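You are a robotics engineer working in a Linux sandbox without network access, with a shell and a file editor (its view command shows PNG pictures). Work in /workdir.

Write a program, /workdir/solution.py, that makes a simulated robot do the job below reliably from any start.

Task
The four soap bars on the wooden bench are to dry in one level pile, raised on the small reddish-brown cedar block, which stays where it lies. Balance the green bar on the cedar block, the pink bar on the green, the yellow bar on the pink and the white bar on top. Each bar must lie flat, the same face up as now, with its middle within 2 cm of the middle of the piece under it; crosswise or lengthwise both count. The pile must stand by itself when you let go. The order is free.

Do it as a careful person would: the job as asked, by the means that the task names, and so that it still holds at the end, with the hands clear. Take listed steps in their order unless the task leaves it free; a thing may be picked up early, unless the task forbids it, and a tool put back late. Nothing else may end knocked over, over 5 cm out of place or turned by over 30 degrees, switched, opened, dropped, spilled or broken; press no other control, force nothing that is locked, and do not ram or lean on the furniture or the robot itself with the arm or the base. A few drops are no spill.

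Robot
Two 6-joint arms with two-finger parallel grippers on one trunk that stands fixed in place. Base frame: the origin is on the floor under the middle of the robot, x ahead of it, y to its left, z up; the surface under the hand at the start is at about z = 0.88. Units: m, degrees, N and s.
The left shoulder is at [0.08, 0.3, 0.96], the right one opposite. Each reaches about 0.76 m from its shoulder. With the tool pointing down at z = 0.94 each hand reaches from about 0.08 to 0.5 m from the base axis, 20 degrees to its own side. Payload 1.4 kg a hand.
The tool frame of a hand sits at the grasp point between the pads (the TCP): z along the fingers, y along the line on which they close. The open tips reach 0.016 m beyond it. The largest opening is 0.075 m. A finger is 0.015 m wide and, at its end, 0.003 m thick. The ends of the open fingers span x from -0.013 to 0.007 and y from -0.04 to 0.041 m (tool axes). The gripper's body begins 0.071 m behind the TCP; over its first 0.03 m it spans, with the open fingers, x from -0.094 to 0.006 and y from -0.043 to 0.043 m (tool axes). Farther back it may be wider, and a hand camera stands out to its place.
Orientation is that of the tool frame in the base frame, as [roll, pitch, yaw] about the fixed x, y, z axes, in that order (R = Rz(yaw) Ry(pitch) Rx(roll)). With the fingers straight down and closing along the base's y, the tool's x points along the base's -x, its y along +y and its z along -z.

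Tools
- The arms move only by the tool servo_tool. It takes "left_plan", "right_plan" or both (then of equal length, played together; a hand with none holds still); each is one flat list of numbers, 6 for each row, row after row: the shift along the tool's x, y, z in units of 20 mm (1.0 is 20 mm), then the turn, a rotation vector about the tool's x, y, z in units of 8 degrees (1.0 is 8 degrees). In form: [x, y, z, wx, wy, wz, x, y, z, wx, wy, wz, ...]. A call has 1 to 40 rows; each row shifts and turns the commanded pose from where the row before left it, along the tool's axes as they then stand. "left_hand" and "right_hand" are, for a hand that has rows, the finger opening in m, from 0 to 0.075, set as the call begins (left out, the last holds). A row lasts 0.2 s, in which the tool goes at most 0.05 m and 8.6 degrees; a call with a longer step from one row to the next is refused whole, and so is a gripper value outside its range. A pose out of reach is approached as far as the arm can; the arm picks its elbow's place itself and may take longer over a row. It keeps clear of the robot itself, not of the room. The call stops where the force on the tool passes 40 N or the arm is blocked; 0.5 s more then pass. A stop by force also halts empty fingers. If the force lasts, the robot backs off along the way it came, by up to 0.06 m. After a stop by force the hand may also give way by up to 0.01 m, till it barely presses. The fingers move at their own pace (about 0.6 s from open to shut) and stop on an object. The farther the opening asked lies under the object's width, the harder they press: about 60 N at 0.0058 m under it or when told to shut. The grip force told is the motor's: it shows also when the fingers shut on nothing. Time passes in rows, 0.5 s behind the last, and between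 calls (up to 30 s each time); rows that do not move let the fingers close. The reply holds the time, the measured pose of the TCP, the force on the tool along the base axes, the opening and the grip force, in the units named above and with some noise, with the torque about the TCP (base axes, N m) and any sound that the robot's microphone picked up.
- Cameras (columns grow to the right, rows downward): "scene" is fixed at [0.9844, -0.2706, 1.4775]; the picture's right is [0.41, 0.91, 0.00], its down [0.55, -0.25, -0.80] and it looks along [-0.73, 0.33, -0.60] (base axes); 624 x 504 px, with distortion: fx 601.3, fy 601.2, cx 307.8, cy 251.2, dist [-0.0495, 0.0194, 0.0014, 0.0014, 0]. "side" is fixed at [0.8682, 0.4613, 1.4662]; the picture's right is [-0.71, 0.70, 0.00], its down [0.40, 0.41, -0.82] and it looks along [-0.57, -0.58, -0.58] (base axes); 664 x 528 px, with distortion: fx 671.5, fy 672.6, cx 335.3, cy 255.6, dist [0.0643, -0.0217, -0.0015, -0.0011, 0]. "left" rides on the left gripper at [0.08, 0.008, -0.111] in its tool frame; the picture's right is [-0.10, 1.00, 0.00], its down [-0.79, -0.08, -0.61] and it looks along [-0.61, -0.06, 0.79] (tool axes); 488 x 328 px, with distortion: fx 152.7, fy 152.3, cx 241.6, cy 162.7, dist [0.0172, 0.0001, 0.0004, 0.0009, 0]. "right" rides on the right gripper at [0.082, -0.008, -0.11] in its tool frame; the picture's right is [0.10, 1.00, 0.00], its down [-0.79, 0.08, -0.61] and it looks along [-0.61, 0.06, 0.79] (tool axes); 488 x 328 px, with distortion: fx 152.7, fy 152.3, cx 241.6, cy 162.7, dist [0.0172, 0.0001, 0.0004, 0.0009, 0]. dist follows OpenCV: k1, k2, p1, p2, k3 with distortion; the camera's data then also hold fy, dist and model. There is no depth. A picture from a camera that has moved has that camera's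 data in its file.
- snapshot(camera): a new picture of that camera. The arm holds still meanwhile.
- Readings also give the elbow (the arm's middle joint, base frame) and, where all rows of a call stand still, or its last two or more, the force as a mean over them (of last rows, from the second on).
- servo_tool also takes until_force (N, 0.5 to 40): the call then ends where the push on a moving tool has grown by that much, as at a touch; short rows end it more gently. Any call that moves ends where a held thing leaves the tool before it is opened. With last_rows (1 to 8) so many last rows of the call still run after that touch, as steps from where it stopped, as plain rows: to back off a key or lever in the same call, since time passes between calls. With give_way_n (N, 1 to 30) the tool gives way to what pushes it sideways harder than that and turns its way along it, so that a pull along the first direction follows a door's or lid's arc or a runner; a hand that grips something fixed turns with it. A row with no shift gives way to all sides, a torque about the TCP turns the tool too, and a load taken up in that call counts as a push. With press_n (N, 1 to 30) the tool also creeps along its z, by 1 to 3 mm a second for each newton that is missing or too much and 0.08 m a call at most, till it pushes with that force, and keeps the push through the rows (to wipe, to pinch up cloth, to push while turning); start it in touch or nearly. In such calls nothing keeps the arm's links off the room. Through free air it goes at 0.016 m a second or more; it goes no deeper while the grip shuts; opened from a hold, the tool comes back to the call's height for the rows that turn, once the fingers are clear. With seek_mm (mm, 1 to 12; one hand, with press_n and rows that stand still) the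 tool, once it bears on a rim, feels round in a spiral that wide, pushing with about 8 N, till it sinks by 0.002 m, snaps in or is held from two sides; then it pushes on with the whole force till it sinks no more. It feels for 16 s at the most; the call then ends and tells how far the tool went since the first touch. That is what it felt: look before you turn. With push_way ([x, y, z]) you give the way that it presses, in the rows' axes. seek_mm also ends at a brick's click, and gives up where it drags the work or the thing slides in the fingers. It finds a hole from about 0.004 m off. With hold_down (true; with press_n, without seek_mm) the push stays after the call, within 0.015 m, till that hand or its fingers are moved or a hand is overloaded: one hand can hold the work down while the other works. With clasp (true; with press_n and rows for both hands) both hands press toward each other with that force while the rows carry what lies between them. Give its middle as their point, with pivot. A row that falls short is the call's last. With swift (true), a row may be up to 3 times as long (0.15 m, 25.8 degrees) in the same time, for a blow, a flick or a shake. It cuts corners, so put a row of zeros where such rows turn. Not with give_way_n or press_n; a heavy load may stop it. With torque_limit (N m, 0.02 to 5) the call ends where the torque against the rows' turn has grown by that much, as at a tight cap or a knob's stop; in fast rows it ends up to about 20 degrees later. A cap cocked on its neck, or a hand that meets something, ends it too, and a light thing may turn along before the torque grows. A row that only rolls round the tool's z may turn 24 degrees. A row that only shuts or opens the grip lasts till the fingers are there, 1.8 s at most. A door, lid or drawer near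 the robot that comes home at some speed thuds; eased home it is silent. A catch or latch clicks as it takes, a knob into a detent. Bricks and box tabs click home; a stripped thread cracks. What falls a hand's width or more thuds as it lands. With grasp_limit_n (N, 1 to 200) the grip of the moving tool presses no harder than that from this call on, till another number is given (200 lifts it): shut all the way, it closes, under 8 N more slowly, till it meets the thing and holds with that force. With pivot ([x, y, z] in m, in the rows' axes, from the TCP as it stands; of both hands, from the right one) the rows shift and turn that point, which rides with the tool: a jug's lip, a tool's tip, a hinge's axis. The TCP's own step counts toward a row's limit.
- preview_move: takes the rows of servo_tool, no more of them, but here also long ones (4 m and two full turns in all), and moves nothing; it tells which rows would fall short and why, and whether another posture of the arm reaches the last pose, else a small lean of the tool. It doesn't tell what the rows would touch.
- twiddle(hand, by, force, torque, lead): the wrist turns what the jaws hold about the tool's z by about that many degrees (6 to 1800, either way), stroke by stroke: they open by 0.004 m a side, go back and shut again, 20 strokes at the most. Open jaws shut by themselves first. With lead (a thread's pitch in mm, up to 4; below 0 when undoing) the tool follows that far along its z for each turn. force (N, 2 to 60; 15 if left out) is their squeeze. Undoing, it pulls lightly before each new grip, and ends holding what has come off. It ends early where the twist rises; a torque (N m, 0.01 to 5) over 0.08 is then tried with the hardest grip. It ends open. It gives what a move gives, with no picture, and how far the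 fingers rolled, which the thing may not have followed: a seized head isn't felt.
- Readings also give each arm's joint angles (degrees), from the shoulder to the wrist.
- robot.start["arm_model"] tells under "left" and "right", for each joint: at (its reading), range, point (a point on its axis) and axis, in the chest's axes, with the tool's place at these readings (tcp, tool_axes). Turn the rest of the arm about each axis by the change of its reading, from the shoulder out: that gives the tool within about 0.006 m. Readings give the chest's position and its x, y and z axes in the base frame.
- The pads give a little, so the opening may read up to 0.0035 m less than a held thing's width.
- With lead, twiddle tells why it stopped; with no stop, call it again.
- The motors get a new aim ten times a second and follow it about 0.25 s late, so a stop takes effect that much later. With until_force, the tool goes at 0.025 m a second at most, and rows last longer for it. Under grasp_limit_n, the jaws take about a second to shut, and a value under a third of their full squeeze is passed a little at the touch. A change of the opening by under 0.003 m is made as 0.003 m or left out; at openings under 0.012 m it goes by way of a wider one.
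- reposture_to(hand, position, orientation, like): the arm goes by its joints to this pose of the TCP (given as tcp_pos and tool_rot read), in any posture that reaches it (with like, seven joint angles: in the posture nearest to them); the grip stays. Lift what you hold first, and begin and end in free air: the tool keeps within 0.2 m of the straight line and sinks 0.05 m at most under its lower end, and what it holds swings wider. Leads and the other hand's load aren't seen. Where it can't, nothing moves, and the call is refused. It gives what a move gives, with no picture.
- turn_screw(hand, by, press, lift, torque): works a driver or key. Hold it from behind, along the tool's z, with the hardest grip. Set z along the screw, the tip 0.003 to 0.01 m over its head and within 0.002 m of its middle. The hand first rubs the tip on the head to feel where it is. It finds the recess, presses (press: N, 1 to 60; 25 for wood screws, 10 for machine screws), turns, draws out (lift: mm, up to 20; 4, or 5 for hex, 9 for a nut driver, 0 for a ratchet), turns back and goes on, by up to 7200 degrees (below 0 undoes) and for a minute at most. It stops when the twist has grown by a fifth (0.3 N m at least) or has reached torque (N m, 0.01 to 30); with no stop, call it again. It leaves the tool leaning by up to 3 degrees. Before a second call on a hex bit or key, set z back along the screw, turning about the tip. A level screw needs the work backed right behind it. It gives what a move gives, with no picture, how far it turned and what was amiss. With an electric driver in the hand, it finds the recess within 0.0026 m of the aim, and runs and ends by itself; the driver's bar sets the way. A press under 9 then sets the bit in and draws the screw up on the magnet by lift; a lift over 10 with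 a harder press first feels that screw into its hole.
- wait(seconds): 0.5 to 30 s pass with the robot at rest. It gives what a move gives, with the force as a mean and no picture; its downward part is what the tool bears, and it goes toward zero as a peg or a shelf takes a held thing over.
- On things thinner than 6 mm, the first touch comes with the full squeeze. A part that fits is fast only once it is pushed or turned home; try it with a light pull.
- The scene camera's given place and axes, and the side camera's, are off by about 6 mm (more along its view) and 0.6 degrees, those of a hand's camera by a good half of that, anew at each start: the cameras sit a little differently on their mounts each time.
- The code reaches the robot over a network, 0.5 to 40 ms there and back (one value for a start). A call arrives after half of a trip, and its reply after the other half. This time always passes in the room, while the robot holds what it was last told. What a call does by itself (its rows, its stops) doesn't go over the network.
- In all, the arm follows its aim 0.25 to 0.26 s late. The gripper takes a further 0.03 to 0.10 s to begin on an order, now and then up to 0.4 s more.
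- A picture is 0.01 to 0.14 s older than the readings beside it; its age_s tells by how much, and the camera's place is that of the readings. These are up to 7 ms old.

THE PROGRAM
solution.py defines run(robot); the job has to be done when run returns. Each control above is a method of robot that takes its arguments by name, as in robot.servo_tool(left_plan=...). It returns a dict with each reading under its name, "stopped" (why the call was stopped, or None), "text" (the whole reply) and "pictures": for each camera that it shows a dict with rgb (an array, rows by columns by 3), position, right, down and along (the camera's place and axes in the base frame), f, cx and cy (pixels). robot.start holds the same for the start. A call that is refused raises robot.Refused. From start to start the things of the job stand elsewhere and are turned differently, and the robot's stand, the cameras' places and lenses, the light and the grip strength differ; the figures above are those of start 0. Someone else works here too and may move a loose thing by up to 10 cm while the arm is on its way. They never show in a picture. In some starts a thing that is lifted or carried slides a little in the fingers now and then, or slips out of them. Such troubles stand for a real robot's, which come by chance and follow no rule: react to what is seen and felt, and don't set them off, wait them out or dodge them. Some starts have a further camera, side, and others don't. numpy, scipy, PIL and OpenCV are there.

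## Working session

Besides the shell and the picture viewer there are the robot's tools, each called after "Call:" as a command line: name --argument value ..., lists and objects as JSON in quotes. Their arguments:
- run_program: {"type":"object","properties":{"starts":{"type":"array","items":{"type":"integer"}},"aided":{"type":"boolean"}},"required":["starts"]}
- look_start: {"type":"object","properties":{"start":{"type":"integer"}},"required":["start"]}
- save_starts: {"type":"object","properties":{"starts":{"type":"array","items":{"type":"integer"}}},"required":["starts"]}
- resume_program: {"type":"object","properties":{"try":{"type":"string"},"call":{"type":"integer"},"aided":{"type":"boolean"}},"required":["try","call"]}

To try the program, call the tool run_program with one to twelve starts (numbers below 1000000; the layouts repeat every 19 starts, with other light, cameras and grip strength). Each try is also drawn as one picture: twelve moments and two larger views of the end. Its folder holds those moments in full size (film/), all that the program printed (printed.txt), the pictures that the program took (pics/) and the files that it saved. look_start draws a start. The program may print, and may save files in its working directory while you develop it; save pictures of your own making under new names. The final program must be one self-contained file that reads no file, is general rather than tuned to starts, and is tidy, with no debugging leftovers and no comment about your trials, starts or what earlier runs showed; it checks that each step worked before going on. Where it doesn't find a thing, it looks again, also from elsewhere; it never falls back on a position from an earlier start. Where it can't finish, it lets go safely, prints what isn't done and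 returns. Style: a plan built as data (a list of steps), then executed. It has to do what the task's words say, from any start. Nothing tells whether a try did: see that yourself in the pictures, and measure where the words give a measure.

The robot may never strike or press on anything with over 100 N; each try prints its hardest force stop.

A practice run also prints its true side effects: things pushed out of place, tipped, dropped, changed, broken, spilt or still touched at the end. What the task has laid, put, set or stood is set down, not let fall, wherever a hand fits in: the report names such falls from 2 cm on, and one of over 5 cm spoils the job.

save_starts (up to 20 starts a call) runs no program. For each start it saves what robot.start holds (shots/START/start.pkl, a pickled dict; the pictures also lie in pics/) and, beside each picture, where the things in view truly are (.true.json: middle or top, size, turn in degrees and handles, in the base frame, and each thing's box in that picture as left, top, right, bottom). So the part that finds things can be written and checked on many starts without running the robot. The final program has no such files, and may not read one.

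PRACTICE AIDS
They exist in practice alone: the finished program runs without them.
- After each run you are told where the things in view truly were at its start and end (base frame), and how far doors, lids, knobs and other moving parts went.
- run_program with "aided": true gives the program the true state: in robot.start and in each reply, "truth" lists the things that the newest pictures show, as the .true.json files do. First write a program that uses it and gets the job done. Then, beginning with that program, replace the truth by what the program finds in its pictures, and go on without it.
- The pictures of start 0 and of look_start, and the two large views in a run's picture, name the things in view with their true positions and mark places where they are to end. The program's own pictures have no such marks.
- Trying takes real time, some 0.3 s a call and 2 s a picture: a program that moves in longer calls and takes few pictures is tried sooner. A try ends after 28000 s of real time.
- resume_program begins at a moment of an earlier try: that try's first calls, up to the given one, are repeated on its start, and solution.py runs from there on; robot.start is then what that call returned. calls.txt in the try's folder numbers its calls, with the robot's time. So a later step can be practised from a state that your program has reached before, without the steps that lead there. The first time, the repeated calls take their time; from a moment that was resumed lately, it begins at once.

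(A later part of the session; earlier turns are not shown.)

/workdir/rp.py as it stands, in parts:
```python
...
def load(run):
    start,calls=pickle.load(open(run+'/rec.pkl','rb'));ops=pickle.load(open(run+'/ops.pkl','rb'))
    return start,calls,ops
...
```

```bash
cd /workdir; cat > endm.py <<'E'
import glob,json,cv2,numpy as np,re,sys
B={100:(.527,-.023),101:(.506,-.085),102:(.446,-.057),103:(.522,.071),104:(.553,.024),105:(.547,-.041),106:(.589,.019),107:(.568,-.007),108:(.454,.042),109:(.554,-.03),110:(.586,.095),111:(.602,.029),112:(.473,.137),113:(.471,.035),114:(.461,-.017),115:(.584,.098),116:(.491,-.081),117:(.501,.052),118:(.557,-.001)}
T=[]
for s,(x,y) in B.items():
    d=glob.glob(f'runs/02[45]_start{s}')[0]
    f=sorted(glob.glob(d+'/pics/*_side.png') or glob.glob(d+'/pics/*_scene.png'))[-1]
    j=json.load(open(f[:-3]+'json'));im=cv2.imread(f)
    p=np.array([x,y,.945])-j['position'];z=p@j['along'];u=j['cx']+j['f']*(p@j['right'])/z;v=j['cy']+j['f']*(p@j['down'])/z
    c=cv2.resize(cv2.getRectSubPix(im,(130,150),(u,v)),None,fx=1.9,fy=1.9,interpolation=cv2.INTER_CUBIC)
    cv2.putText(c,'%d %s'%(s,f.split('_')[-1][:-4]),(3,14),0,.5,(255,255,0));T.append(c)
T.append(T[0]*0);T.append(T[0]*0)
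cv2.imwrite('m.png',np.vstack([np.hstack(T[i:i+7]) for i in range(0,21,7)]))
E
python endm.py; cut -c1-150 runs/025_start111/calls.txt | grep -n -v snapshot | sed -n 1,5p; cmp solution.py final.py && cmp solution.py runs/025_start118/solution.py && echo same
```

```text
1:1 3.0 s servo_tool
2:2 5.3 s servo_tool
3:3 7.1 s servo_tool
4:4 9.6 s servo_tool
7:7 14.7 s servo_tool
same
```

View /workdir/m.png

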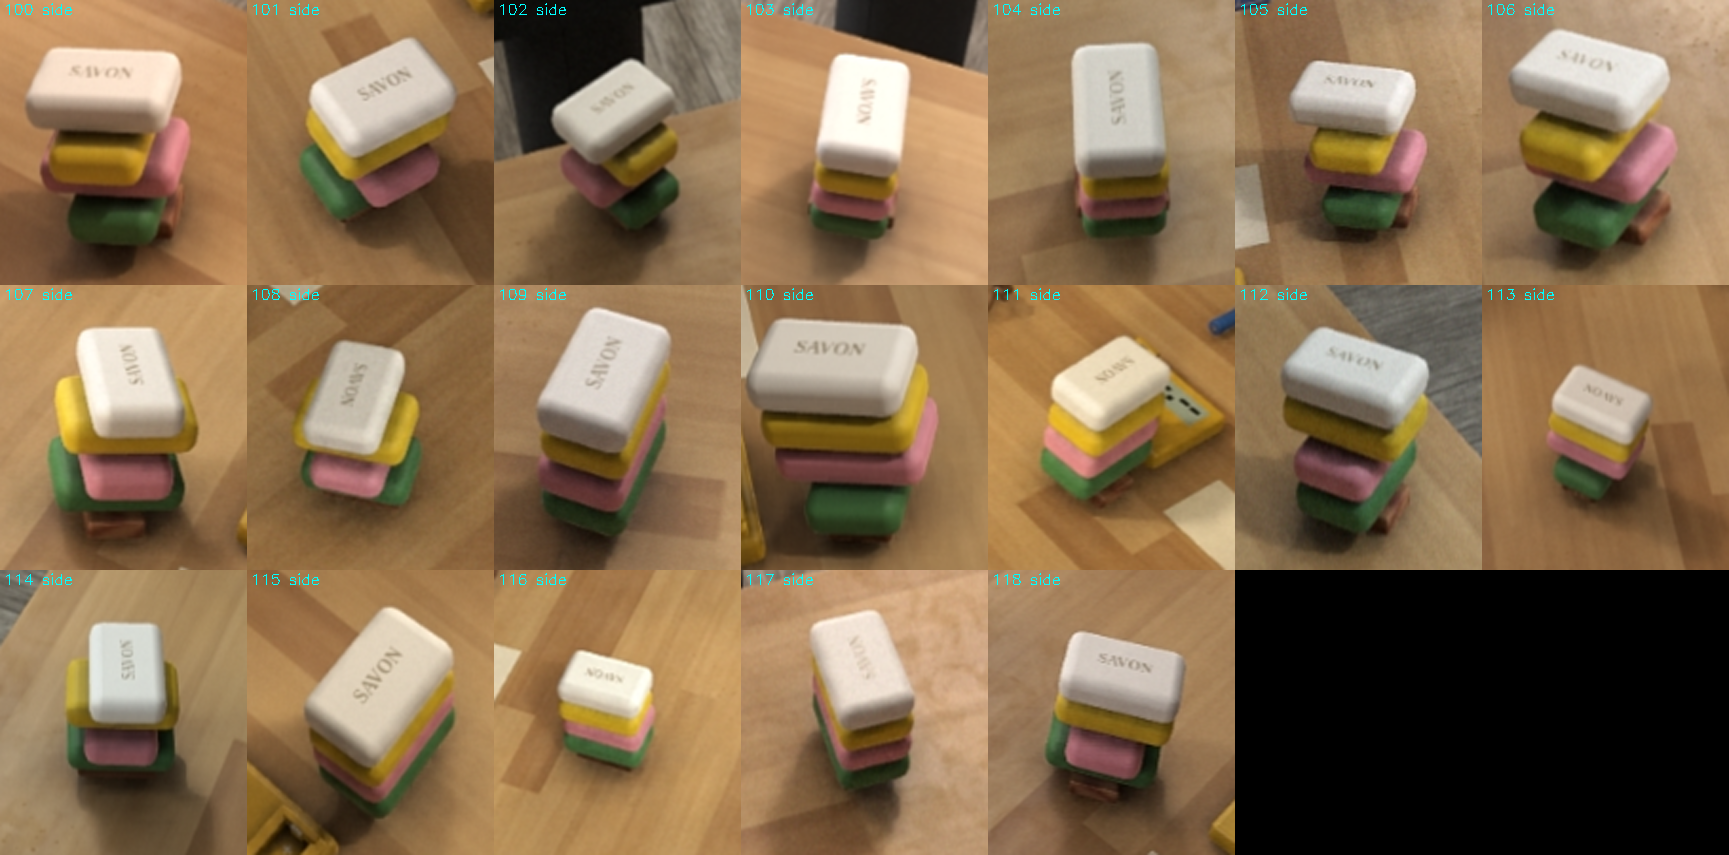

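View /workdir/runs/025_start111/film.png

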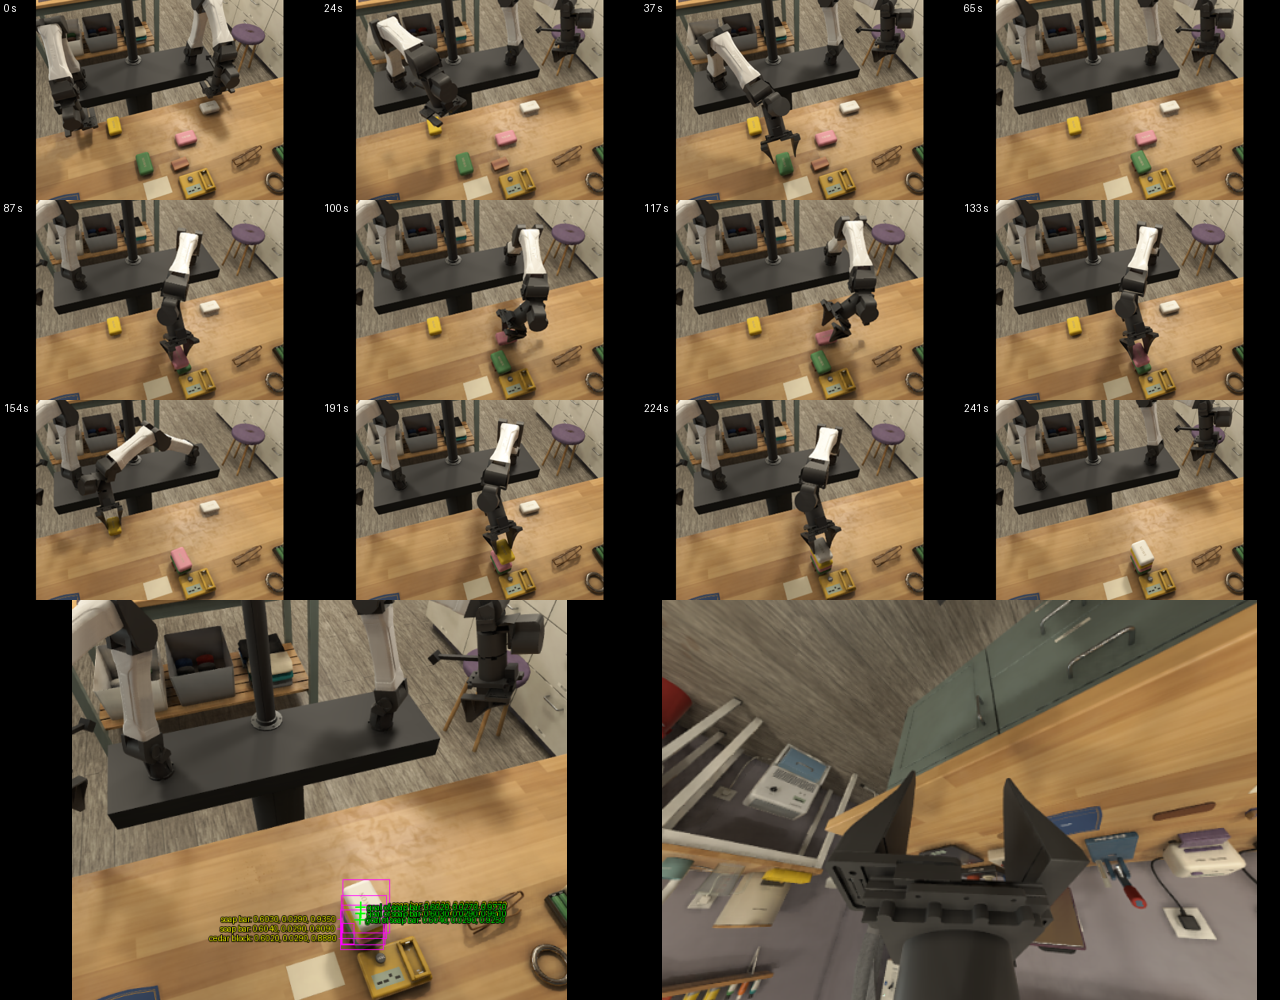

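View /workdir/runs/024_start104/film.png

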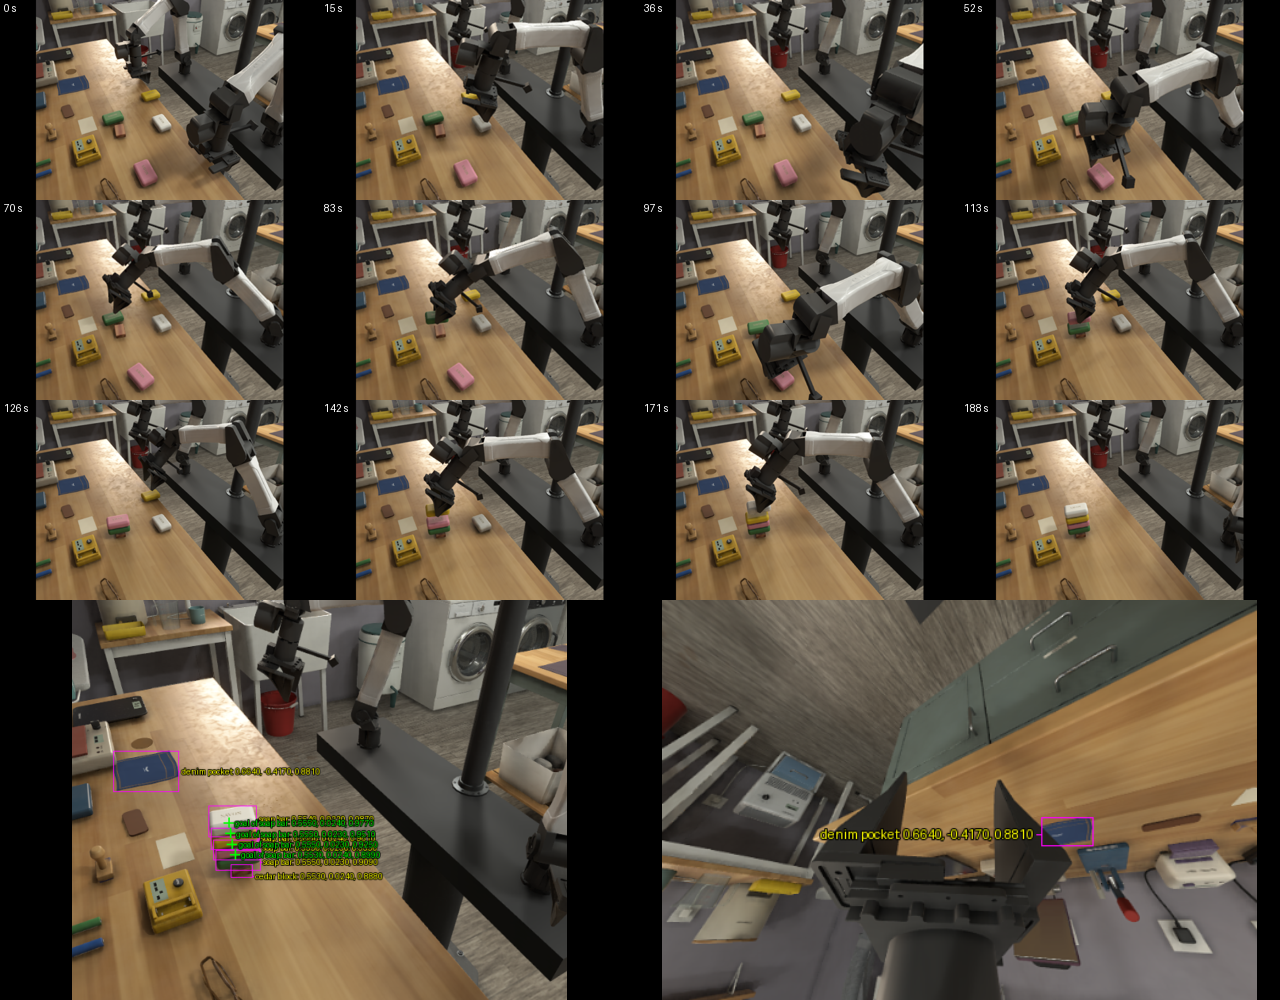

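Call:
run_program --starts '[48211,903377,271828,615004,77345,350912,824466,139057,560783,992641]'

```text
start 48211: the program ran to its end; ended at 199 s after 152 calls; force stops 0; side effects: none; picture: runs/026_start48211/film.png
truly, at the start (base frame, m): soap bar middle [0.583, -0.192, 0.893], turned -180.0 degrees; cedar block middle [0.522, 0.071, 0.888], turned -80.0 degrees; soap bar middle [0.62, 0.141, 0.893], turned 90.0 degrees; soap bar middle [0.452, -0.236, 0.893], turned -180.0 degrees; soap bar middle [0.474, -0.087, 0.893], turned 90.0 degrees; folded glasses middle [0.707, 0.23, 0.901], turned -80.0 degrees; bobbin winder power switch middle [0.689, 0.475, 0.897], turned to -0.0 degrees (shut 0.0, open 50.0); laundry card middle [0.707, -0.125, 0.88], turned -90.0 degrees; denim pocket middle [0.714, -0.467, 0.881], its own corners [[0.787, -0.546, 0.881], [0.791, -0.399, 0.881], [0.644, -0.391, 0.883], [0.64, -0.538, 0.881]], 100% lying open
truly, at the end (base frame, m): soap bar middle [0.523, 0.071, 0.909], turned -170.0 degrees; cedar block middle [0.522, 0.071, 0.888], turned -80.0 degrees; soap bar middle [0.524, 0.07, 0.935], turned 100.0 degrees; soap bar middle [0.523, 0.073, 0.961], turned -169.0 degrees; soap bar middle [0.522, 0.073, 0.987], turned 10.0 degrees
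truly, parts that move: bobbin winder power switch turns from 0 (shut) to 50 (open) degrees: -0 at the start, -0 to -0 on the way, -0 at the end; battery tester test button slides from 0 (shut) to 3 (open) mm: -0 at the start, -0 to -0 on the way, -0 at the end; ultrasonic cleaner start button slides from 0 (shut) to 3 (open) mm: -0 at the start, -0 to -0 on the way, -0 at the end; bobbin winder spindle turns from 0 (shut) to 360 (open) degrees: -0 at the start, -0 to -0 on the way, -0 at the end; eyelet press lever turns from 0 (shut) to 28 (open) degrees: -0 at the start, -0 to -0 on the way, -0 at the end; label printer print button slides from 0 (shut) to 3 (open) mm: -0 at the start, -0 to -0 on the way, -0 at the end; battery drawer slides from 0 (shut) to 520 (open) mm: 0 at the start, 0 to 0 on the way, 0 at the end
Setback: the pink bar has slipped out.
The four bars stand on the block.

start 903377: the program ran to its end; ended at 164 s after 121 calls; force stops 0; side effects: none; picture: runs/026_start903377/film.png
truly, at the start (base frame, m): soap bar middle [0.56, -0.172, 0.893], turned -180.0 degrees; cedar block middle [0.501, 0.052, 0.888], turned 178.0 degrees; soap bar middle [0.557, 0.192, 0.893], turned 90.0 degrees; soap bar middle [0.534, -0.074, 0.893], turned -180.0 degrees; soap bar middle [0.44, 0.198, 0.893], turned 90.0 degrees; folded glasses middle [0.657, 0.28, 0.901], turned -80.0 degrees; denim pocket middle [0.664, -0.417, 0.881], its own corners [[0.737, -0.496, 0.881], [0.741, -0.349, 0.881], [0.594, -0.341, 0.883], [0.59, -0.488, 0.881]], 100% lying open; rechargeable battery middle [0.687, 0.404, 0.901], turned -90.0 degrees; rechargeable battery middle [0.687, 0.42, 0.901], turned -90.0 degrees; bobbin winder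 power switch middle [0.639, 0.525, 0.897], turned to -0.0 degrees (shut 0.0, open 50.0); laundry card middle [0.657, -0.075, 0.88], turned -90.0 degrees; leather tab middle [0.717, -0.2, 0.882], turned -85.0 degrees; bobbin winder middle [0.687, 0.471, 0.922], turned -90.0 degrees; thread spool middle [0.699, 0.455, 0.942], turned 90.0 degrees; iron-on patch middle [0.652, -0.57, 0.881], turned -82.0 degrees; battery drawer middle [0.715, -0.245, 0.723], slid to 0.0 (shut 0.0, open 0.52)
truly, at the end (base frame, m): soap bar middle [0.501, 0.06, 0.909], turned -170.0 degrees; cedar block middle [0.501, 0.052, 0.888], turned 179.0 degrees; soap bar middle [0.501, 0.053, 0.935], turned -175.0 degrees; soap bar middle [0.533, -0.009, 0.893], turned 177.0 degrees; soap bar middle [0.44, 0.198, 0.893], turned 90.0 degrees; denim pocket middle [0.664, -0.417, 0.881], its own corners [[0.737, -0.496, 0.881], [0.741, -0.349, 0.881], [0.594, -0.341, 0.883], [0.59, -0.488, 0.881]], 100% lying open; bobbin winder power switch middle [0.639, 0.525, 0.897], turned to -0.0 degrees (shut 0.0, open 50.0); iron-on patch middle [0.652, -0.57, 0.881], turned -82.0 degrees
truly, parts that move: bobbin winder power switch turns from 0 (shut) to 50 (open) degrees: -0 at the start, -0 to -0 on the way, -0 at the end; battery drawer slides from 0 (shut) to 520 (open) mm: 0 at the start, 0 to 0 on the way, 0 at the end; battery tester test button slides from 0 (shut) to 3 (open) mm: -0 at the start, -0 to -0 on the way, -0 at the end; button drawer slides from 0 (shut) to 520 (open) mm: 0 at the start, 0 to 0 on the way, 0 at the end; eyelet press lever turns from 0 (shut) to 28 (open) degrees: -0 at the start, -0 to -0 on the way, -0 at the end; label printer print button slides from 0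 (shut) to 3 (open) mm: -0 at the start, -0 to -0 on the way, -0 at the end; ultrasonic cleaner start button slides from 0 (shut) to 3 (open) mm: -0 at the start, -0 to -0 on the way, -0 at the end
Setback: the yellow bar has slipped out.
Not in place on the pile: yellow, white.

start 271828: the program ran to its end; ended at 176 s after 130 calls; force stops 0; side effects: none; picture: runs/026_start271828/film.png
truly, at the start (base frame, m): soap bar middle [0.6, -0.16, 0.893], turned -180.0 degrees; cedar block middle [0.554, -0.03, 0.888], turned 168.0 degrees; soap bar middle [0.474, 0.151, 0.893], turned 90.0 degrees; soap bar middle [0.479, -0.211, 0.893], turned -180.0 degrees; soap bar middle [0.444, 0.019, 0.893], turned 90.0 degrees; folded glasses middle [0.657, 0.28, 0.901], turned -80.0 degrees; denim pocket middle [0.664, -0.417, 0.881], its own corners [[0.737, -0.496, 0.881], [0.741, -0.349, 0.881], [0.594, -0.341, 0.883], [0.59, -0.488, 0.881]], 100% lying open; rechargeable battery middle [0.687, 0.404, 0.901], turned -90.0 degrees; rechargeable battery middle [0.687, 0.42, 0.901], turned -90.0 degrees; bobbin winder power switch middle [0.639, 0.525, 0.897], turned to -0.0 degrees (shut 0.0, open 50.0); laundry card middle [0.657, -0.075, 0.88], turned -90.0 degrees; leather tab middle [0.717, -0.2, 0.882], turned -85.0 degrees; bobbin winder middle [0.687, 0.471, 0.922], turned -90.0 degrees; thread spool middle [0.699, 0.455, 0.942], turned 90.0 degrees; iron-on patch middle [0.652, -0.57, 0.881], turned -82.0 degrees; bobbin winder spindle middle [0.692, 0.52, 0.924], turned to -0.0 degrees (shut 0.0, open 360.0)
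truly, at the end (base frame, m): soap bar middle [0.556, -0.031, 0.909], turned 167.0 degrees; cedar block middle [0.554, -0.03, 0.888], turned 168.0 degrees; soap bar middle [0.555, -0.029, 0.935], turned 168.0 degrees; soap bar middle [0.555, -0.029, 0.961], turned 168.0 degrees; soap bar middle [0.555, -0.029, 0.987], turned 168.0 degrees; denim pocket middle [0.664, -0.417, 0.881], its own corners [[0.737, -0.496, 0.881], [0.741, -0.349, 0.881], [0.594, -0.341, 0.883], [0.59, -0.488, 0.881]], 100% lying open; iron-on patch middle [0.652, -0.57, 0.881], turned -82.0 degrees
truly, parts that move: bobbin winder power switch turns from 0 (shut) to 50 (open) degrees: -0 at the start, -0 to -0 on the way, -0 at the end; bobbin winder spindle turns from 0 (shut) to 360 (open) degrees: -0 at the start, -0 to -0 on the way, -0 at the end; battery tester test button slides from 0 (shut) to 3 (open) mm: -0 at the start, -0 to -0 on the way, -0 at the end; eyelet press lever turns from 0 (shut) to 28 (open) degrees: -0 at the start, -0 to -0 on the way, -0 at the end; ultrasonic cleaner start button slides from 0 (shut) to 3 (open) mm: -0 at the start, -0 to -0 on the way, -0 at the end
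The four bars stand on the block.

start 615004: the program ran to its end; ended at 208 s after 152 calls; force stops 0; side effects: none; picture: runs/026_start615004/film.png
truly, at the start (base frame, m): soap bar middle [0.494, -0.209, 0.893], turned -180.0 degrees; cedar block middle [0.568, -0.007, 0.888], turned 124.0 degrees; soap bar middle [0.591, 0.116, 0.893], turned 90.0 degrees; soap bar middle [0.401, -0.007, 0.893], turned -180.0 degrees; soap bar middle [0.472, 0.147, 0.893], turned 90.0 degrees; folded glasses middle [0.657, 0.28, 0.901], turned -80.0 degrees; denim pocket middle [0.664, -0.417, 0.881], its own corners [[0.737, -0.496, 0.881], [0.741, -0.349, 0.881], [0.594, -0.341, 0.883], [0.59, -0.488, 0.881]], 100% lying open; rechargeable battery middle [0.687, 0.42, 0.901], turned -90.0 degrees; bobbin winder power switch middle [0.639, 0.525, 0.897], turned to -0.0 degrees (shut 0.0, open 50.0); laundry card middle [0.657, -0.075, 0.88], turned -90.0 degrees; bobbin winder middle [0.687, 0.471, 0.922], turned -90.0 degrees; leather tab middle [0.717, -0.2, 0.882], turned -85.0 degrees; thread spool middle [0.699, 0.455, 0.942], turned 90.0 degrees; iron-on patch middle [0.652, -0.57, 0.881], turned -82.0 degrees; bobbin winder spindle middle [0.692, 0.52, 0.924], turned to -0.0 degrees (shut 0.0, open 360.0); battery tester test button middle [0.669, 0.04, 0.903], slid to -0.0 (shut 0.0, open 0.003)
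truly, at the end (base frame, m): soap bar middle [0.568, -0.006, 0.909], turned -146.0 degrees; cedar block middle [0.569, -0.007, 0.888], turned 124.0 degrees; soap bar middle [0.568, -0.008, 0.935], turned 123.0 degrees; soap bar middle [0.568, -0.008, 0.961], turned -147.0 degrees; soap bar middle [0.57, -0.009, 0.987], turned 124.0 degrees; denim pocket middle [0.664, -0.417, 0.881], its own corners [[0.737, -0.496, 0.881], [0.741, -0.349, 0.881], [0.594, -0.341, 0.883], [0.59, -0.488, 0.881]], 100% lying open; iron-on patch middle [0.652, -0.57, 0.881], turned -82.0 degrees; folded glasses middle [0.657, 0.28, 0.901], turned -80.0 degrees
truly, parts that move: bobbin winder power switch turns from 0 (shut) to 50 (open) degrees: -0 at the start, -0 to -0 on the way, -0 at the end; bobbin winder spindle turns from 0 (shut) to 360 (open) degrees: -0 at the start, -0 to -0 on the way, -0 at the end; battery tester test button slides from 0 (shut) to 3 (open) mm: -0 at the start, -0 to -0 on the way, -0 at the end; ultrasonic cleaner start button slides from 0 (shut) to 3 (open) mm: -0 at the start, -0 to -0 on the way, -0 at the end; eyelet press lever turns from 0 (shut) to 28 (open) degrees: -0 at the start, -0 to -0 on the way, -0 at the end; battery drawer slides from 0 (shut) to 520 (open) mm: 0 at the start, 0 to 0 on the way, 0 at the end; button drawer slides from 0 (shut) to 520 (open) mm: 0 at the start, 0 to 0 on the way, 0 at the end
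The four bars stand on the block.

start 77345: the program ran to its end; ended at 159 s after 135 calls; force stops 0; side effects: none; picture: runs/026_start77345/film.png
truly, at the start (base frame, m): soap bar middle [0.528, -0.165, 0.893], turned -180.0 degrees; cedar block middle [0.586, 0.095, 0.888], turned 63.0 degrees; soap bar middle [0.471, 0.071, 0.893], turned 90.0 degrees; soap bar middle [0.517, -0.086, 0.893], turned -180.0 degrees; soap bar middle [0.47, 0.197, 0.893], turned 90.0 degrees; folded glasses middle [0.657, 0.28, 0.901], turned -80.0 degrees; denim pocket middle [0.664, -0.417, 0.881], its own corners [[0.737, -0.496, 0.881], [0.741, -0.349, 0.881], [0.594, -0.341, 0.883], [0.59, -0.488, 0.881]], 100% lying open; rechargeable battery middle [0.687, 0.404, 0.901], turned -90.0 degrees; rechargeable battery middle [0.687, 0.42, 0.901], turned -90.0 degrees; bobbin winder power switch middle [0.639, 0.525, 0.897], turned to -0.0 degrees (shut 0.0, open 50.0); laundry card middle [0.657, -0.075, 0.88], turned -90.0 degrees; bobbin winder middle [0.687, 0.471, 0.922], turned -90.0 degrees; leather tab middle [0.717, -0.2, 0.882], turned -85.0 degrees; thread spool middle [0.699, 0.455, 0.942], turned 90.0 degrees; iron-on patch middle [0.652, -0.57, 0.881], turned -82.0 degrees; bobbin winder spindle middle [0.692, 0.52, 0.924], turned to -0.0 degrees (shut 0.0, open 360.0)
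truly, at the end (base frame, m): soap bar middle [0.587, 0.098, 0.909], turned -115.0 degrees; cedar block middle [0.586, 0.095, 0.888], turned 63.0 degrees; soap bar middle [0.587, 0.097, 0.935], turned 153.0 degrees; soap bar middle [0.589, 0.095, 0.961], turned 153.0 degrees; soap bar middle [0.593, 0.093, 0.987], turned 153.0 degrees; bobbin winder power switch middle [0.639, 0.525, 0.897], turned to -0.0 degrees (shut 0.0, open 50.0); folded glasses middle [0.657, 0.28, 0.901], turned -80.0 degrees; denim pocket middle [0.664, -0.417, 0.881], its own corners [[0.737, -0.496, 0.881], [0.741, -0.349, 0.881], [0.594, -0.341, 0.883], [0.59, -0.488, 0.881]], 100% lying open
truly, parts that move: bobbin winder power switch turns from 0 (shut) to 50 (open) degrees: -0 at the start, -0 to -0 on the way, -0 at the end; bobbin winder spindle turns from 0 (shut) to 360 (open) degrees: -0 at the start, -0 to -0 on the way, -0 at the end; battery tester test button slides from 0 (shut) to 3 (open) mm: -0 at the start, -0 to -0 on the way, -0 at the end; eyelet press lever turns from 0 (shut) to 28 (open) degrees: -0 at the start, -0 to -0 on the way, -0 at the end; ultrasonic cleaner start button slides from 0 (shut) to 3 (open) mm: -0 at the start, -0 to -0 on the way, -0 at the end
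The four bars stand on the block.

start 350912: the program ran to its end; ended at 214 s after 187 calls; force stops 0; side effects: none; picture: runs/026_start350912/film.png
truly, at the start (base frame, m): soap bar middle [0.528, -0.224, 0.893], turned -180.0 degrees; cedar block middle [0.584, 0.098, 0.888], turned 3.0 degrees; soap bar middle [0.511, 0.084, 0.893], turned 90.0 degrees; soap bar middle [0.55, -0.069, 0.893], turned -180.0 degrees; soap bar middle [0.391, 0.17, 0.893], turned 90.0 degrees; folded glasses middle [0.657, 0.28, 0.901], turned -80.0 degrees; denim pocket middle [0.664, -0.417, 0.881], its own corners [[0.737, -0.496, 0.881], [0.741, -0.349, 0.881], [0.594, -0.341, 0.883], [0.59, -0.488, 0.881]], 100% lying open; rechargeable battery middle [0.687, 0.404, 0.901], turned -90.0 degrees; rechargeable battery middle [0.687, 0.42, 0.901], turned -90.0 degrees; bobbin winder power switch middle [0.639, 0.525, 0.897], turned to -0.0 degrees (shut 0.0, open 50.0); laundry card middle [0.657, -0.075, 0.88], turned -90.0 degrees; leather tab middle [0.717, -0.2, 0.882], turned -85.0 degrees; bobbin winder middle [0.687, 0.471, 0.922], turned -90.0 degrees; thread spool middle [0.699, 0.455, 0.942], turned 90.0 degrees; iron-on patch middle [0.652, -0.57, 0.881], turned -82.0 degrees; battery drawer middle [0.715, -0.245, 0.723], slid to 0.0 (shut 0.0, open 0.52)
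truly, at the end (base frame, m): soap bar middle [0.585, 0.099, 0.909], turned -177.0 degrees; cedar block middle [0.584, 0.098, 0.888], turned 3.0 degrees; soap bar middle [0.585, 0.098, 0.935], turned -177.0 degrees; soap bar middle [0.585, 0.098, 0.961], turned -177.0 degrees; soap bar middle [0.585, 0.098, 0.987], turned -177.0 degrees; bobbin winder power switch middle [0.639, 0.525, 0.897], turned to -0.0 degrees (shut 0.0, open 50.0)
truly, parts that move: bobbin winder power switch turns from 0 (shut) to 50 (open) degrees: -0 at the start, -0 to -0 on the way, -0 at the end; battery drawer slides from 0 (shut) to 520 (open) mm: 0 at the start, 0 to 0 on the way, 0 at the end; battery tester test button slides from 0 (shut) to 3 (open) mm: -0 at the start, -0 to -0 on the way, -0 at the end; button drawer slides from 0 (shut) to 520 (open) mm: 0 at the start, 0 to 0 on the way, 0 at the end; eyelet press lever turns from 0 (shut) to 28 (open) degrees: -0 at the start, -0 to -0 on the way, -0 at the end
The four bars stand on the block.

start 824466: the program ran to its end; ended at 147 s after 126 calls; force stops 0; side effects: none; picture: runs/026_start824466/film.png
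truly, at the start (base frame, m): soap bar middle [0.5, -0.137, 0.893], turned -180.0 degrees; cedar block middle [0.471, 0.035, 0.888], turned 54.0 degrees; soap bar middle [0.572, 0.09, 0.893], turned 90.0 degrees; soap bar middle [0.359, -0.064, 0.893], turned -180.0 degrees; soap bar middle [0.382, 0.276, 0.893], turned 90.0 degrees; folded glasses middle [0.657, 0.33, 0.901], turned -80.0 degrees; denim pocket middle [0.664, -0.367, 0.881], its own corners [[0.737, -0.446, 0.881], [0.741, -0.299, 0.881], [0.594, -0.291, 0.883], [0.59, -0.438, 0.881]], 100% lying open; iron-on patch middle [0.652, -0.52, 0.881], turned -82.0 degrees; rechargeable battery middle [0.687, 0.454, 0.901], turned -90.0 degrees; rechargeable battery middle [0.687, 0.47, 0.901], turned -90.0 degrees; battery tester test button middle [0.669, 0.09, 0.903], slid to -0.0 (shut 0.0, open 0.003); battery tester middle [0.687, 0.11, 0.896], turned -90.0 degrees; bobbin winder power switch middle [0.639, 0.575, 0.897], turned to -0.0 degrees (shut 0.0, open 50.0); leather tab middle [0.717, -0.15, 0.882], turned -85.0 degrees; thread spool middle [0.699, 0.505, 0.942], turned 90.0 degrees; bobbin winder middle [0.687, 0.521, 0.922], turned -90.0 degrees
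truly, at the end (base frame, m): soap bar middle [0.471, 0.036, 0.909], turned -126.0 degrees; cedar block middle [0.471, 0.035, 0.888], turned 54.0 degrees; soap bar middle [0.47, 0.036, 0.935], turned 144.0 degrees; soap bar middle [0.471, 0.035, 0.961], turned 144.0 degrees; soap bar middle [0.471, 0.035, 0.987], turned 144.0 degrees; bobbin winder power switch middle [0.639, 0.575, 0.897], turned to -0.0 degrees (shut 0.0, open 50.0); folded glasses middle [0.657, 0.33, 0.901], turned -80.0 degrees; iron-on patch middle [0.652, -0.52, 0.881], turned -82.0 degrees; denim pocket middle [0.664, -0.367, 0.881], its own corners [[0.737, -0.446, 0.881], [0.741, -0.299, 0.881], [0.594, -0.291, 0.883], [0.59, -0.438, 0.881]], 100% lying open
truly, parts that move: battery tester test button slides from 0 (shut) to 3 (open) mm: -0 at the start, -0 to -0 on the way, -0 at the end; bobbin winder power switch turns from 0 (shut) to 50 (open) degrees: -0 at the start, -0 to -0 on the way, -0 at the end; eyelet press lever turns from 0 (shut) to 28 (open) degrees: -0 at the start, -0 to -0 on the way, -0 at the end; battery drawer slides from 0 (shut) to 520 (open) mm: 0 at the start, 0 to 0 on the way, 0 at the end; bobbin winder spindle turns from 0 (shut) to 360 (open) degrees: -0 at the start, -0 to -0 on the way, -0 at the end
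The four bars stand on the block.

start 139057: the program ran to its end; ended at 183 s after 141 calls; force stops 0; side effects: none; picture: runs/026_start139057/film.png
truly, at the start (base frame, m): soap bar middle [0.528, -0.165, 0.893], turned -180.0 degrees; cedar block middle [0.586, 0.095, 0.888], turned 63.0 degrees; soap bar middle [0.471, 0.071, 0.893], turned 90.0 degrees; soap bar middle [0.517, -0.086, 0.893], turned -180.0 degrees; soap bar middle [0.47, 0.197, 0.893], turned 90.0 degrees; folded glasses middle [0.657, 0.28, 0.901], turned -80.0 degrees; denim pocket middle [0.664, -0.417, 0.881], its own corners [[0.737, -0.496, 0.881], [0.741, -0.349, 0.881], [0.594, -0.341, 0.883], [0.59, -0.488, 0.881]], 100% lying open; rechargeable battery middle [0.687, 0.404, 0.901], turned -90.0 degrees; rechargeable battery middle [0.687, 0.42, 0.901], turned -90.0 degrees; bobbin winder power switch middle [0.639, 0.525, 0.897], turned to -0.0 degrees (shut 0.0, open 50.0); laundry card middle [0.657, -0.075, 0.88], turned -90.0 degrees; bobbin winder middle [0.687, 0.471, 0.922], turned -90.0 degrees; thread spool middle [0.699, 0.455, 0.942], turned 90.0 degrees; leather tab middle [0.717, -0.2, 0.882], turned -85.0 degrees; iron-on patch middle [0.652, -0.57, 0.881], turned -82.0 degrees; bobbin winder spindle middle [0.692, 0.52, 0.924], turned to -0.0 degrees (shut 0.0, open 360.0)
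truly, at the end (base frame, m): soap bar middle [0.587, 0.095, 0.909], turned -116.0 degrees; cedar block middle [0.586, 0.095, 0.888], turned 63.0 degrees; soap bar middle [0.588, 0.094, 0.935], turned 153.0 degrees; soap bar middle [0.587, 0.095, 0.961], turned 154.0 degrees; soap bar middle [0.59, 0.093, 0.987], turned 153.0 degrees; bobbin winder power switch middle [0.639, 0.525, 0.897], turned to -0.0 degrees (shut 0.0, open 50.0); folded glasses middle [0.657, 0.28, 0.901], turned -80.0 degrees; denim pocket middle [0.664, -0.417, 0.881], its own corners [[0.737, -0.496, 0.881], [0.741, -0.349, 0.881], [0.594, -0.341, 0.883], [0.59, -0.488, 0.881]], 100% lying open
truly, parts that move: bobbin winder power switch turns from 0 (shut) to 50 (open) degrees: -0 at the start, -0 to -0 on the way, -0 at the end; bobbin winder spindle turns from 0 (shut) to 360 (open) degrees: -0 at the start, -0 to -0 on the way, -0 at the end; battery tester test button slides from 0 (shut) to 3 (open) mm: -0 at the start, -0 to -0 on the way, -0 at the end; eyelet press lever turns from 0 (shut) to 28 (open) degrees: -0 at the start, -0 to -0 on the way, -0 at the end; ultrasonic cleaner start button slides from 0 (shut) to 3 (open) mm: -0 at the start, -0 to -0 on the way, -0 at the end
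Setback: the yellow bar has slipped out.
The four bars stand on the block.

start 560783: the program ran to its end; ended at 193 s after 156 calls; force stops 0; side effects: none; picture: runs/026_start560783/film.png
truly, at the start (base frame, m): soap bar middle [0.581, -0.217, 0.893], turned -180.0 degrees; cedar block middle [0.473, 0.137, 0.888], turned -56.0 degrees; soap bar middle [0.518, 0.262, 0.893], turned 90.0 degrees; soap bar middle [0.416, -0.075, 0.893], turned -180.0 degrees; soap bar middle [0.595, 0.219, 0.893], turned 90.0 degrees; folded glasses middle [0.707, 0.33, 0.901], turned -80.0 degrees; denim pocket middle [0.714, -0.367, 0.881], its own corners [[0.787, -0.446, 0.881], [0.791, -0.299, 0.881], [0.644, -0.291, 0.883], [0.64, -0.438, 0.881]], 100% lying open
truly, at the end (base frame, m): soap bar middle [0.474, 0.137, 0.909], turned -145.0 degrees; cedar block middle [0.473, 0.137, 0.888], turned -56.0 degrees; soap bar middle [0.472, 0.137, 0.935], turned 124.0 degrees; soap bar middle [0.472, 0.138, 0.961], turned 125.0 degrees; soap bar middle [0.472, 0.138, 0.987], turned 125.0 degrees
truly, parts that move: battery tester test button slides from 0 (shut) to 3 (open) mm: -0 at the start, -0 to -0 on the way, -0 at the end; bobbin winder power switch turns from 0 (shut) to 50 (open) degrees: -0 at the start, -0 to -0 on the way, -0 at the end; bobbin winder spindle turns from 0 (shut) to 360 (open) degrees: -0 at the start, -0 to -0 on the way, -0 at the end; eyelet press lever turns from 0 (shut) to 28 (open) degrees: -0 at the start, -0 to -0 on the way, -0 at the end; patch press heat dial turns from 0 (shut) to 180 (open) degrees: 0 at the start, 0 to 0 on the way, 0 at the end
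The four bars stand on the block.

start 992641: the program ran to its end; ended at 200 s after 148 calls; force stops 0; side effects: none; picture: runs/026_start992641/film.png
truly, at the start (base frame, m): soap bar middle [0.42, -0.145, 0.893], turned -180.0 degrees; cedar block middle [0.527, -0.023, 0.888], turned -62.0 degrees; soap bar middle [0.481, 0.3, 0.893], turned 90.0 degrees; soap bar middle [0.466, 0.065, 0.893], turned -180.0 degrees; soap bar middle [0.495, 0.193, 0.893], turned 90.0 degrees; folded glasses middle [0.657, 0.33, 0.901], turned -80.0 degrees; denim pocket middle [0.664, -0.367, 0.881], its own corners [[0.737, -0.446, 0.881], [0.741, -0.299, 0.881], [0.594, -0.291, 0.883], [0.59, -0.438, 0.881]], 100% lying open; iron-on patch middle [0.652, -0.52, 0.881], turned -82.0 degrees; rechargeable battery middle [0.687, 0.454, 0.901], turned -90.0 degrees; rechargeable battery middle [0.687, 0.47, 0.901], turned -90.0 degrees; battery tester test button middle [0.669, 0.09, 0.903], slid to -0.0 (shut 0.0, open 0.003); battery tester middle [0.687, 0.11, 0.896], turned -90.0 degrees; bobbin winder power switch middle [0.639, 0.575, 0.897], turned to -0.0 degrees (shut 0.0, open 50.0); leather tab middle [0.717, -0.15, 0.882], turned -85.0 degrees; laundry card middle [0.657, -0.025, 0.88], turned -90.0 degrees; thread spool middle [0.699, 0.505, 0.942], turned 90.0 degrees
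truly, at the end (base frame, m): soap bar middle [0.528, -0.023, 0.909], turned -150.0 degrees; cedar block middle [0.527, -0.023, 0.888], turned -62.0 degrees; soap bar middle [0.528, -0.025, 0.935], turned -61.0 degrees; soap bar middle [0.529, -0.024, 0.961], turned -151.0 degrees; soap bar middle [0.531, -0.025, 0.987], turned 120.0 degrees; iron-on patch middle [0.652, -0.52, 0.881], turned -82.0 degrees; bobbin winder power switch middle [0.639, 0.575, 0.897], turned to -0.0 degrees (shut 0.0, open 50.0); folded glasses middle [0.657, 0.33, 0.901], turned -80.0 degrees; denim pocket middle [0.664, -0.367, 0.881], its own corners [[0.737, -0.446, 0.881], [0.741, -0.299, 0.881], [0.594, -0.291, 0.883], [0.59, -0.438, 0.881]], 100% lying open
truly, parts that move: battery tester test button slides from 0 (shut) to 3 (open) mm: -0 at the start, -0 to -0 on the way, -0 at the end; bobbin winder power switch turns from 0 (shut) to 50 (open) degrees: -0 at the start, -0 to -0 on the way, -0 at the end; bobbin winder spindle turns from 0 (shut) to 360 (open) degrees: -0 at the start, -0 to -0 on the way, -0 at the end
Setback: the pink bar has slipped out.
The four bars stand on the block.
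```

View /workdir/runs/026_start903377/film.png

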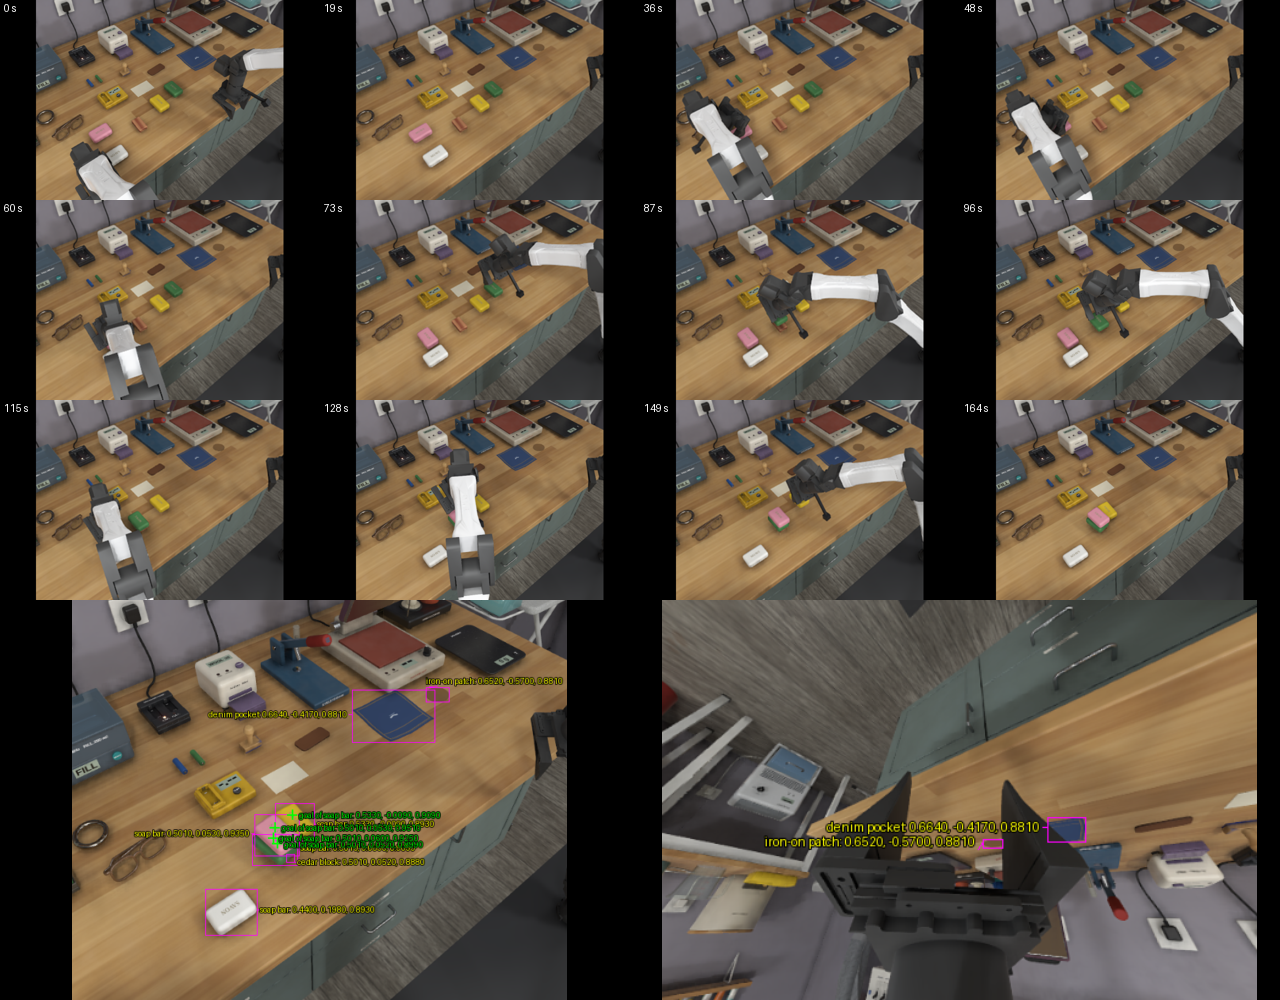

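```bash
cd /workdir; tail -32 runs/026_start903377/calls.txt | tr '\n' ';'; echo; ls runs/026_start903377/pics | grep png | tail -22 | tr '\n' ' '; cat t_plan.py; cat mkres.py
```

```text
90 121.0 s snapshot;91 121.2 s snapshot;92 121.4 s snapshot;93 122.5 s servo_tool;94 122.5 s snapshot;95 123.8 s servo_tool;96 123.8 s snapshot;97 125.7 s servo_tool;98 127.6 s servo_tool;99 127.6 s snapshot;100 127.8 s snapshot;101 128.0 s snapshot;102 134.3 s servo_tool;103 140.3 s servo_tool;104 140.3 s snapshot;105 140.5 s snapshot;106 140.8 s snapshot;107 142.3 s servo_tool;108 142.3 s snapshot;109 144.2 s servo_tool;110 144.2 s snapshot;111 147.1 s servo_tool;112 147.1 s snapshot;113 149.0 s servo_tool;114 149.1 s snapshot;115 150.3 s servo_tool;116 152.9 s servo_tool;117 154.8 s servo_tool;118 156.1 s servo_tool;119 162.9 s servo_tool;120 162.9 s snapshot;121 163.5 s snapshot;
093_side.png 095_left.png 097_left.png 100_left.png 102_left.png 105_left.png 106_scene.png 107_side.png 109_left.png 111_left.png 114_left.png 116_scene.png 117_side.png 121_right.png 122_scene.png 123_side.png 125_right.png 127_right.png 129_right.png 132_right.png 139_scene.png 140_side.png import sys,json,pickle,time
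exec(''.join(open(f'src/{n}.py').read() for n in('a_geom','b_see','c_world','d_plan')))
def truth(s):
    t=json.load(open(f'shots/{s%19}/pics/000_scene.true.json'))['things']
    t=[o for o in t if o['name'] in('soap bar','cedar block')]
    return {n:frame(rot_z(o['yaw']*DEG),o['centre']) for n,o in zip(['green','cedar','pink','yellow','white'],t)}
def show(st,T):
    g=st.grip
    return '%s%s[%d%s%s%s%s]%s'%(st.bar[0],st.hand[0].upper(),g.tilt,' l%d'%g.lean if g.lean else '',' s%d'%g.skew if g.skew else '',' b%d'%(g.back*1e3) if g.back else '',' n' if g.opening<.07 else '',
      '^%d'%(round((yaw_of(st.goal)-yaw_of(T['cedar']))/DEG)%90) if st.onto else '>(%.2f,%.2f,%d)'%(*st.goal[:2,3],yaw_of(st.goal)/DEG))
if __name__=='__main__':
  for s in map(int,sys.argv[1:]):
    d=pickle.load(open(f'shots/{s}/start.pkl','rb'));T=truth(s);w=World(d)
    for n in PIECES: w.places[n]=T[n];w.forget(n,[.001,.001,2e-4,.003,.003,.01]);w.merits[n]=1
    for c in('scene','side'):
        v=View(c,d['pictures'][c]);w.absorb(v,list(PIECES));w.note_wood(v)
    w.places=dict(T)
    t0=time.time()
    for m in(ROOMY,TIGHT,ASKEW):
        p,ok=Planner(w,m).plan(T)
        if ok: break
    print(s,'R' if m is ROOMY else 'T',ok,'%.1fs'%(time.time()-t0),*[show(x,T) for x in p])
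"""mkres.py RUN CALL: append the belief at that call to solution.py (dev only)"""
import sys,rp,final as S,pickle,zlib,base64,numpy as np,os
run,call='runs/'+sys.argv[1],int(sys.argv[2]);cache=f'state_{sys.argv[1]}_{call}.txt'
if not os.path.exists(cache):
    start,calls,ops=rp.load(run)
    n=2+sum(c[0]=='snapshot' for c in calls[:call])
    for i,w,v in rp.replay(S,run,upto=n): w.see(v)
    print({k:np.round(p[:3,3],3) for k,p in w.places.items()},w.first_faces)
    open(cache,'w').write(base64.b85encode(zlib.compress(pickle.dumps(vars(w)))).decode())
open('solution.py','a').write('_STATE = %r\n'%open(cache).read())
```

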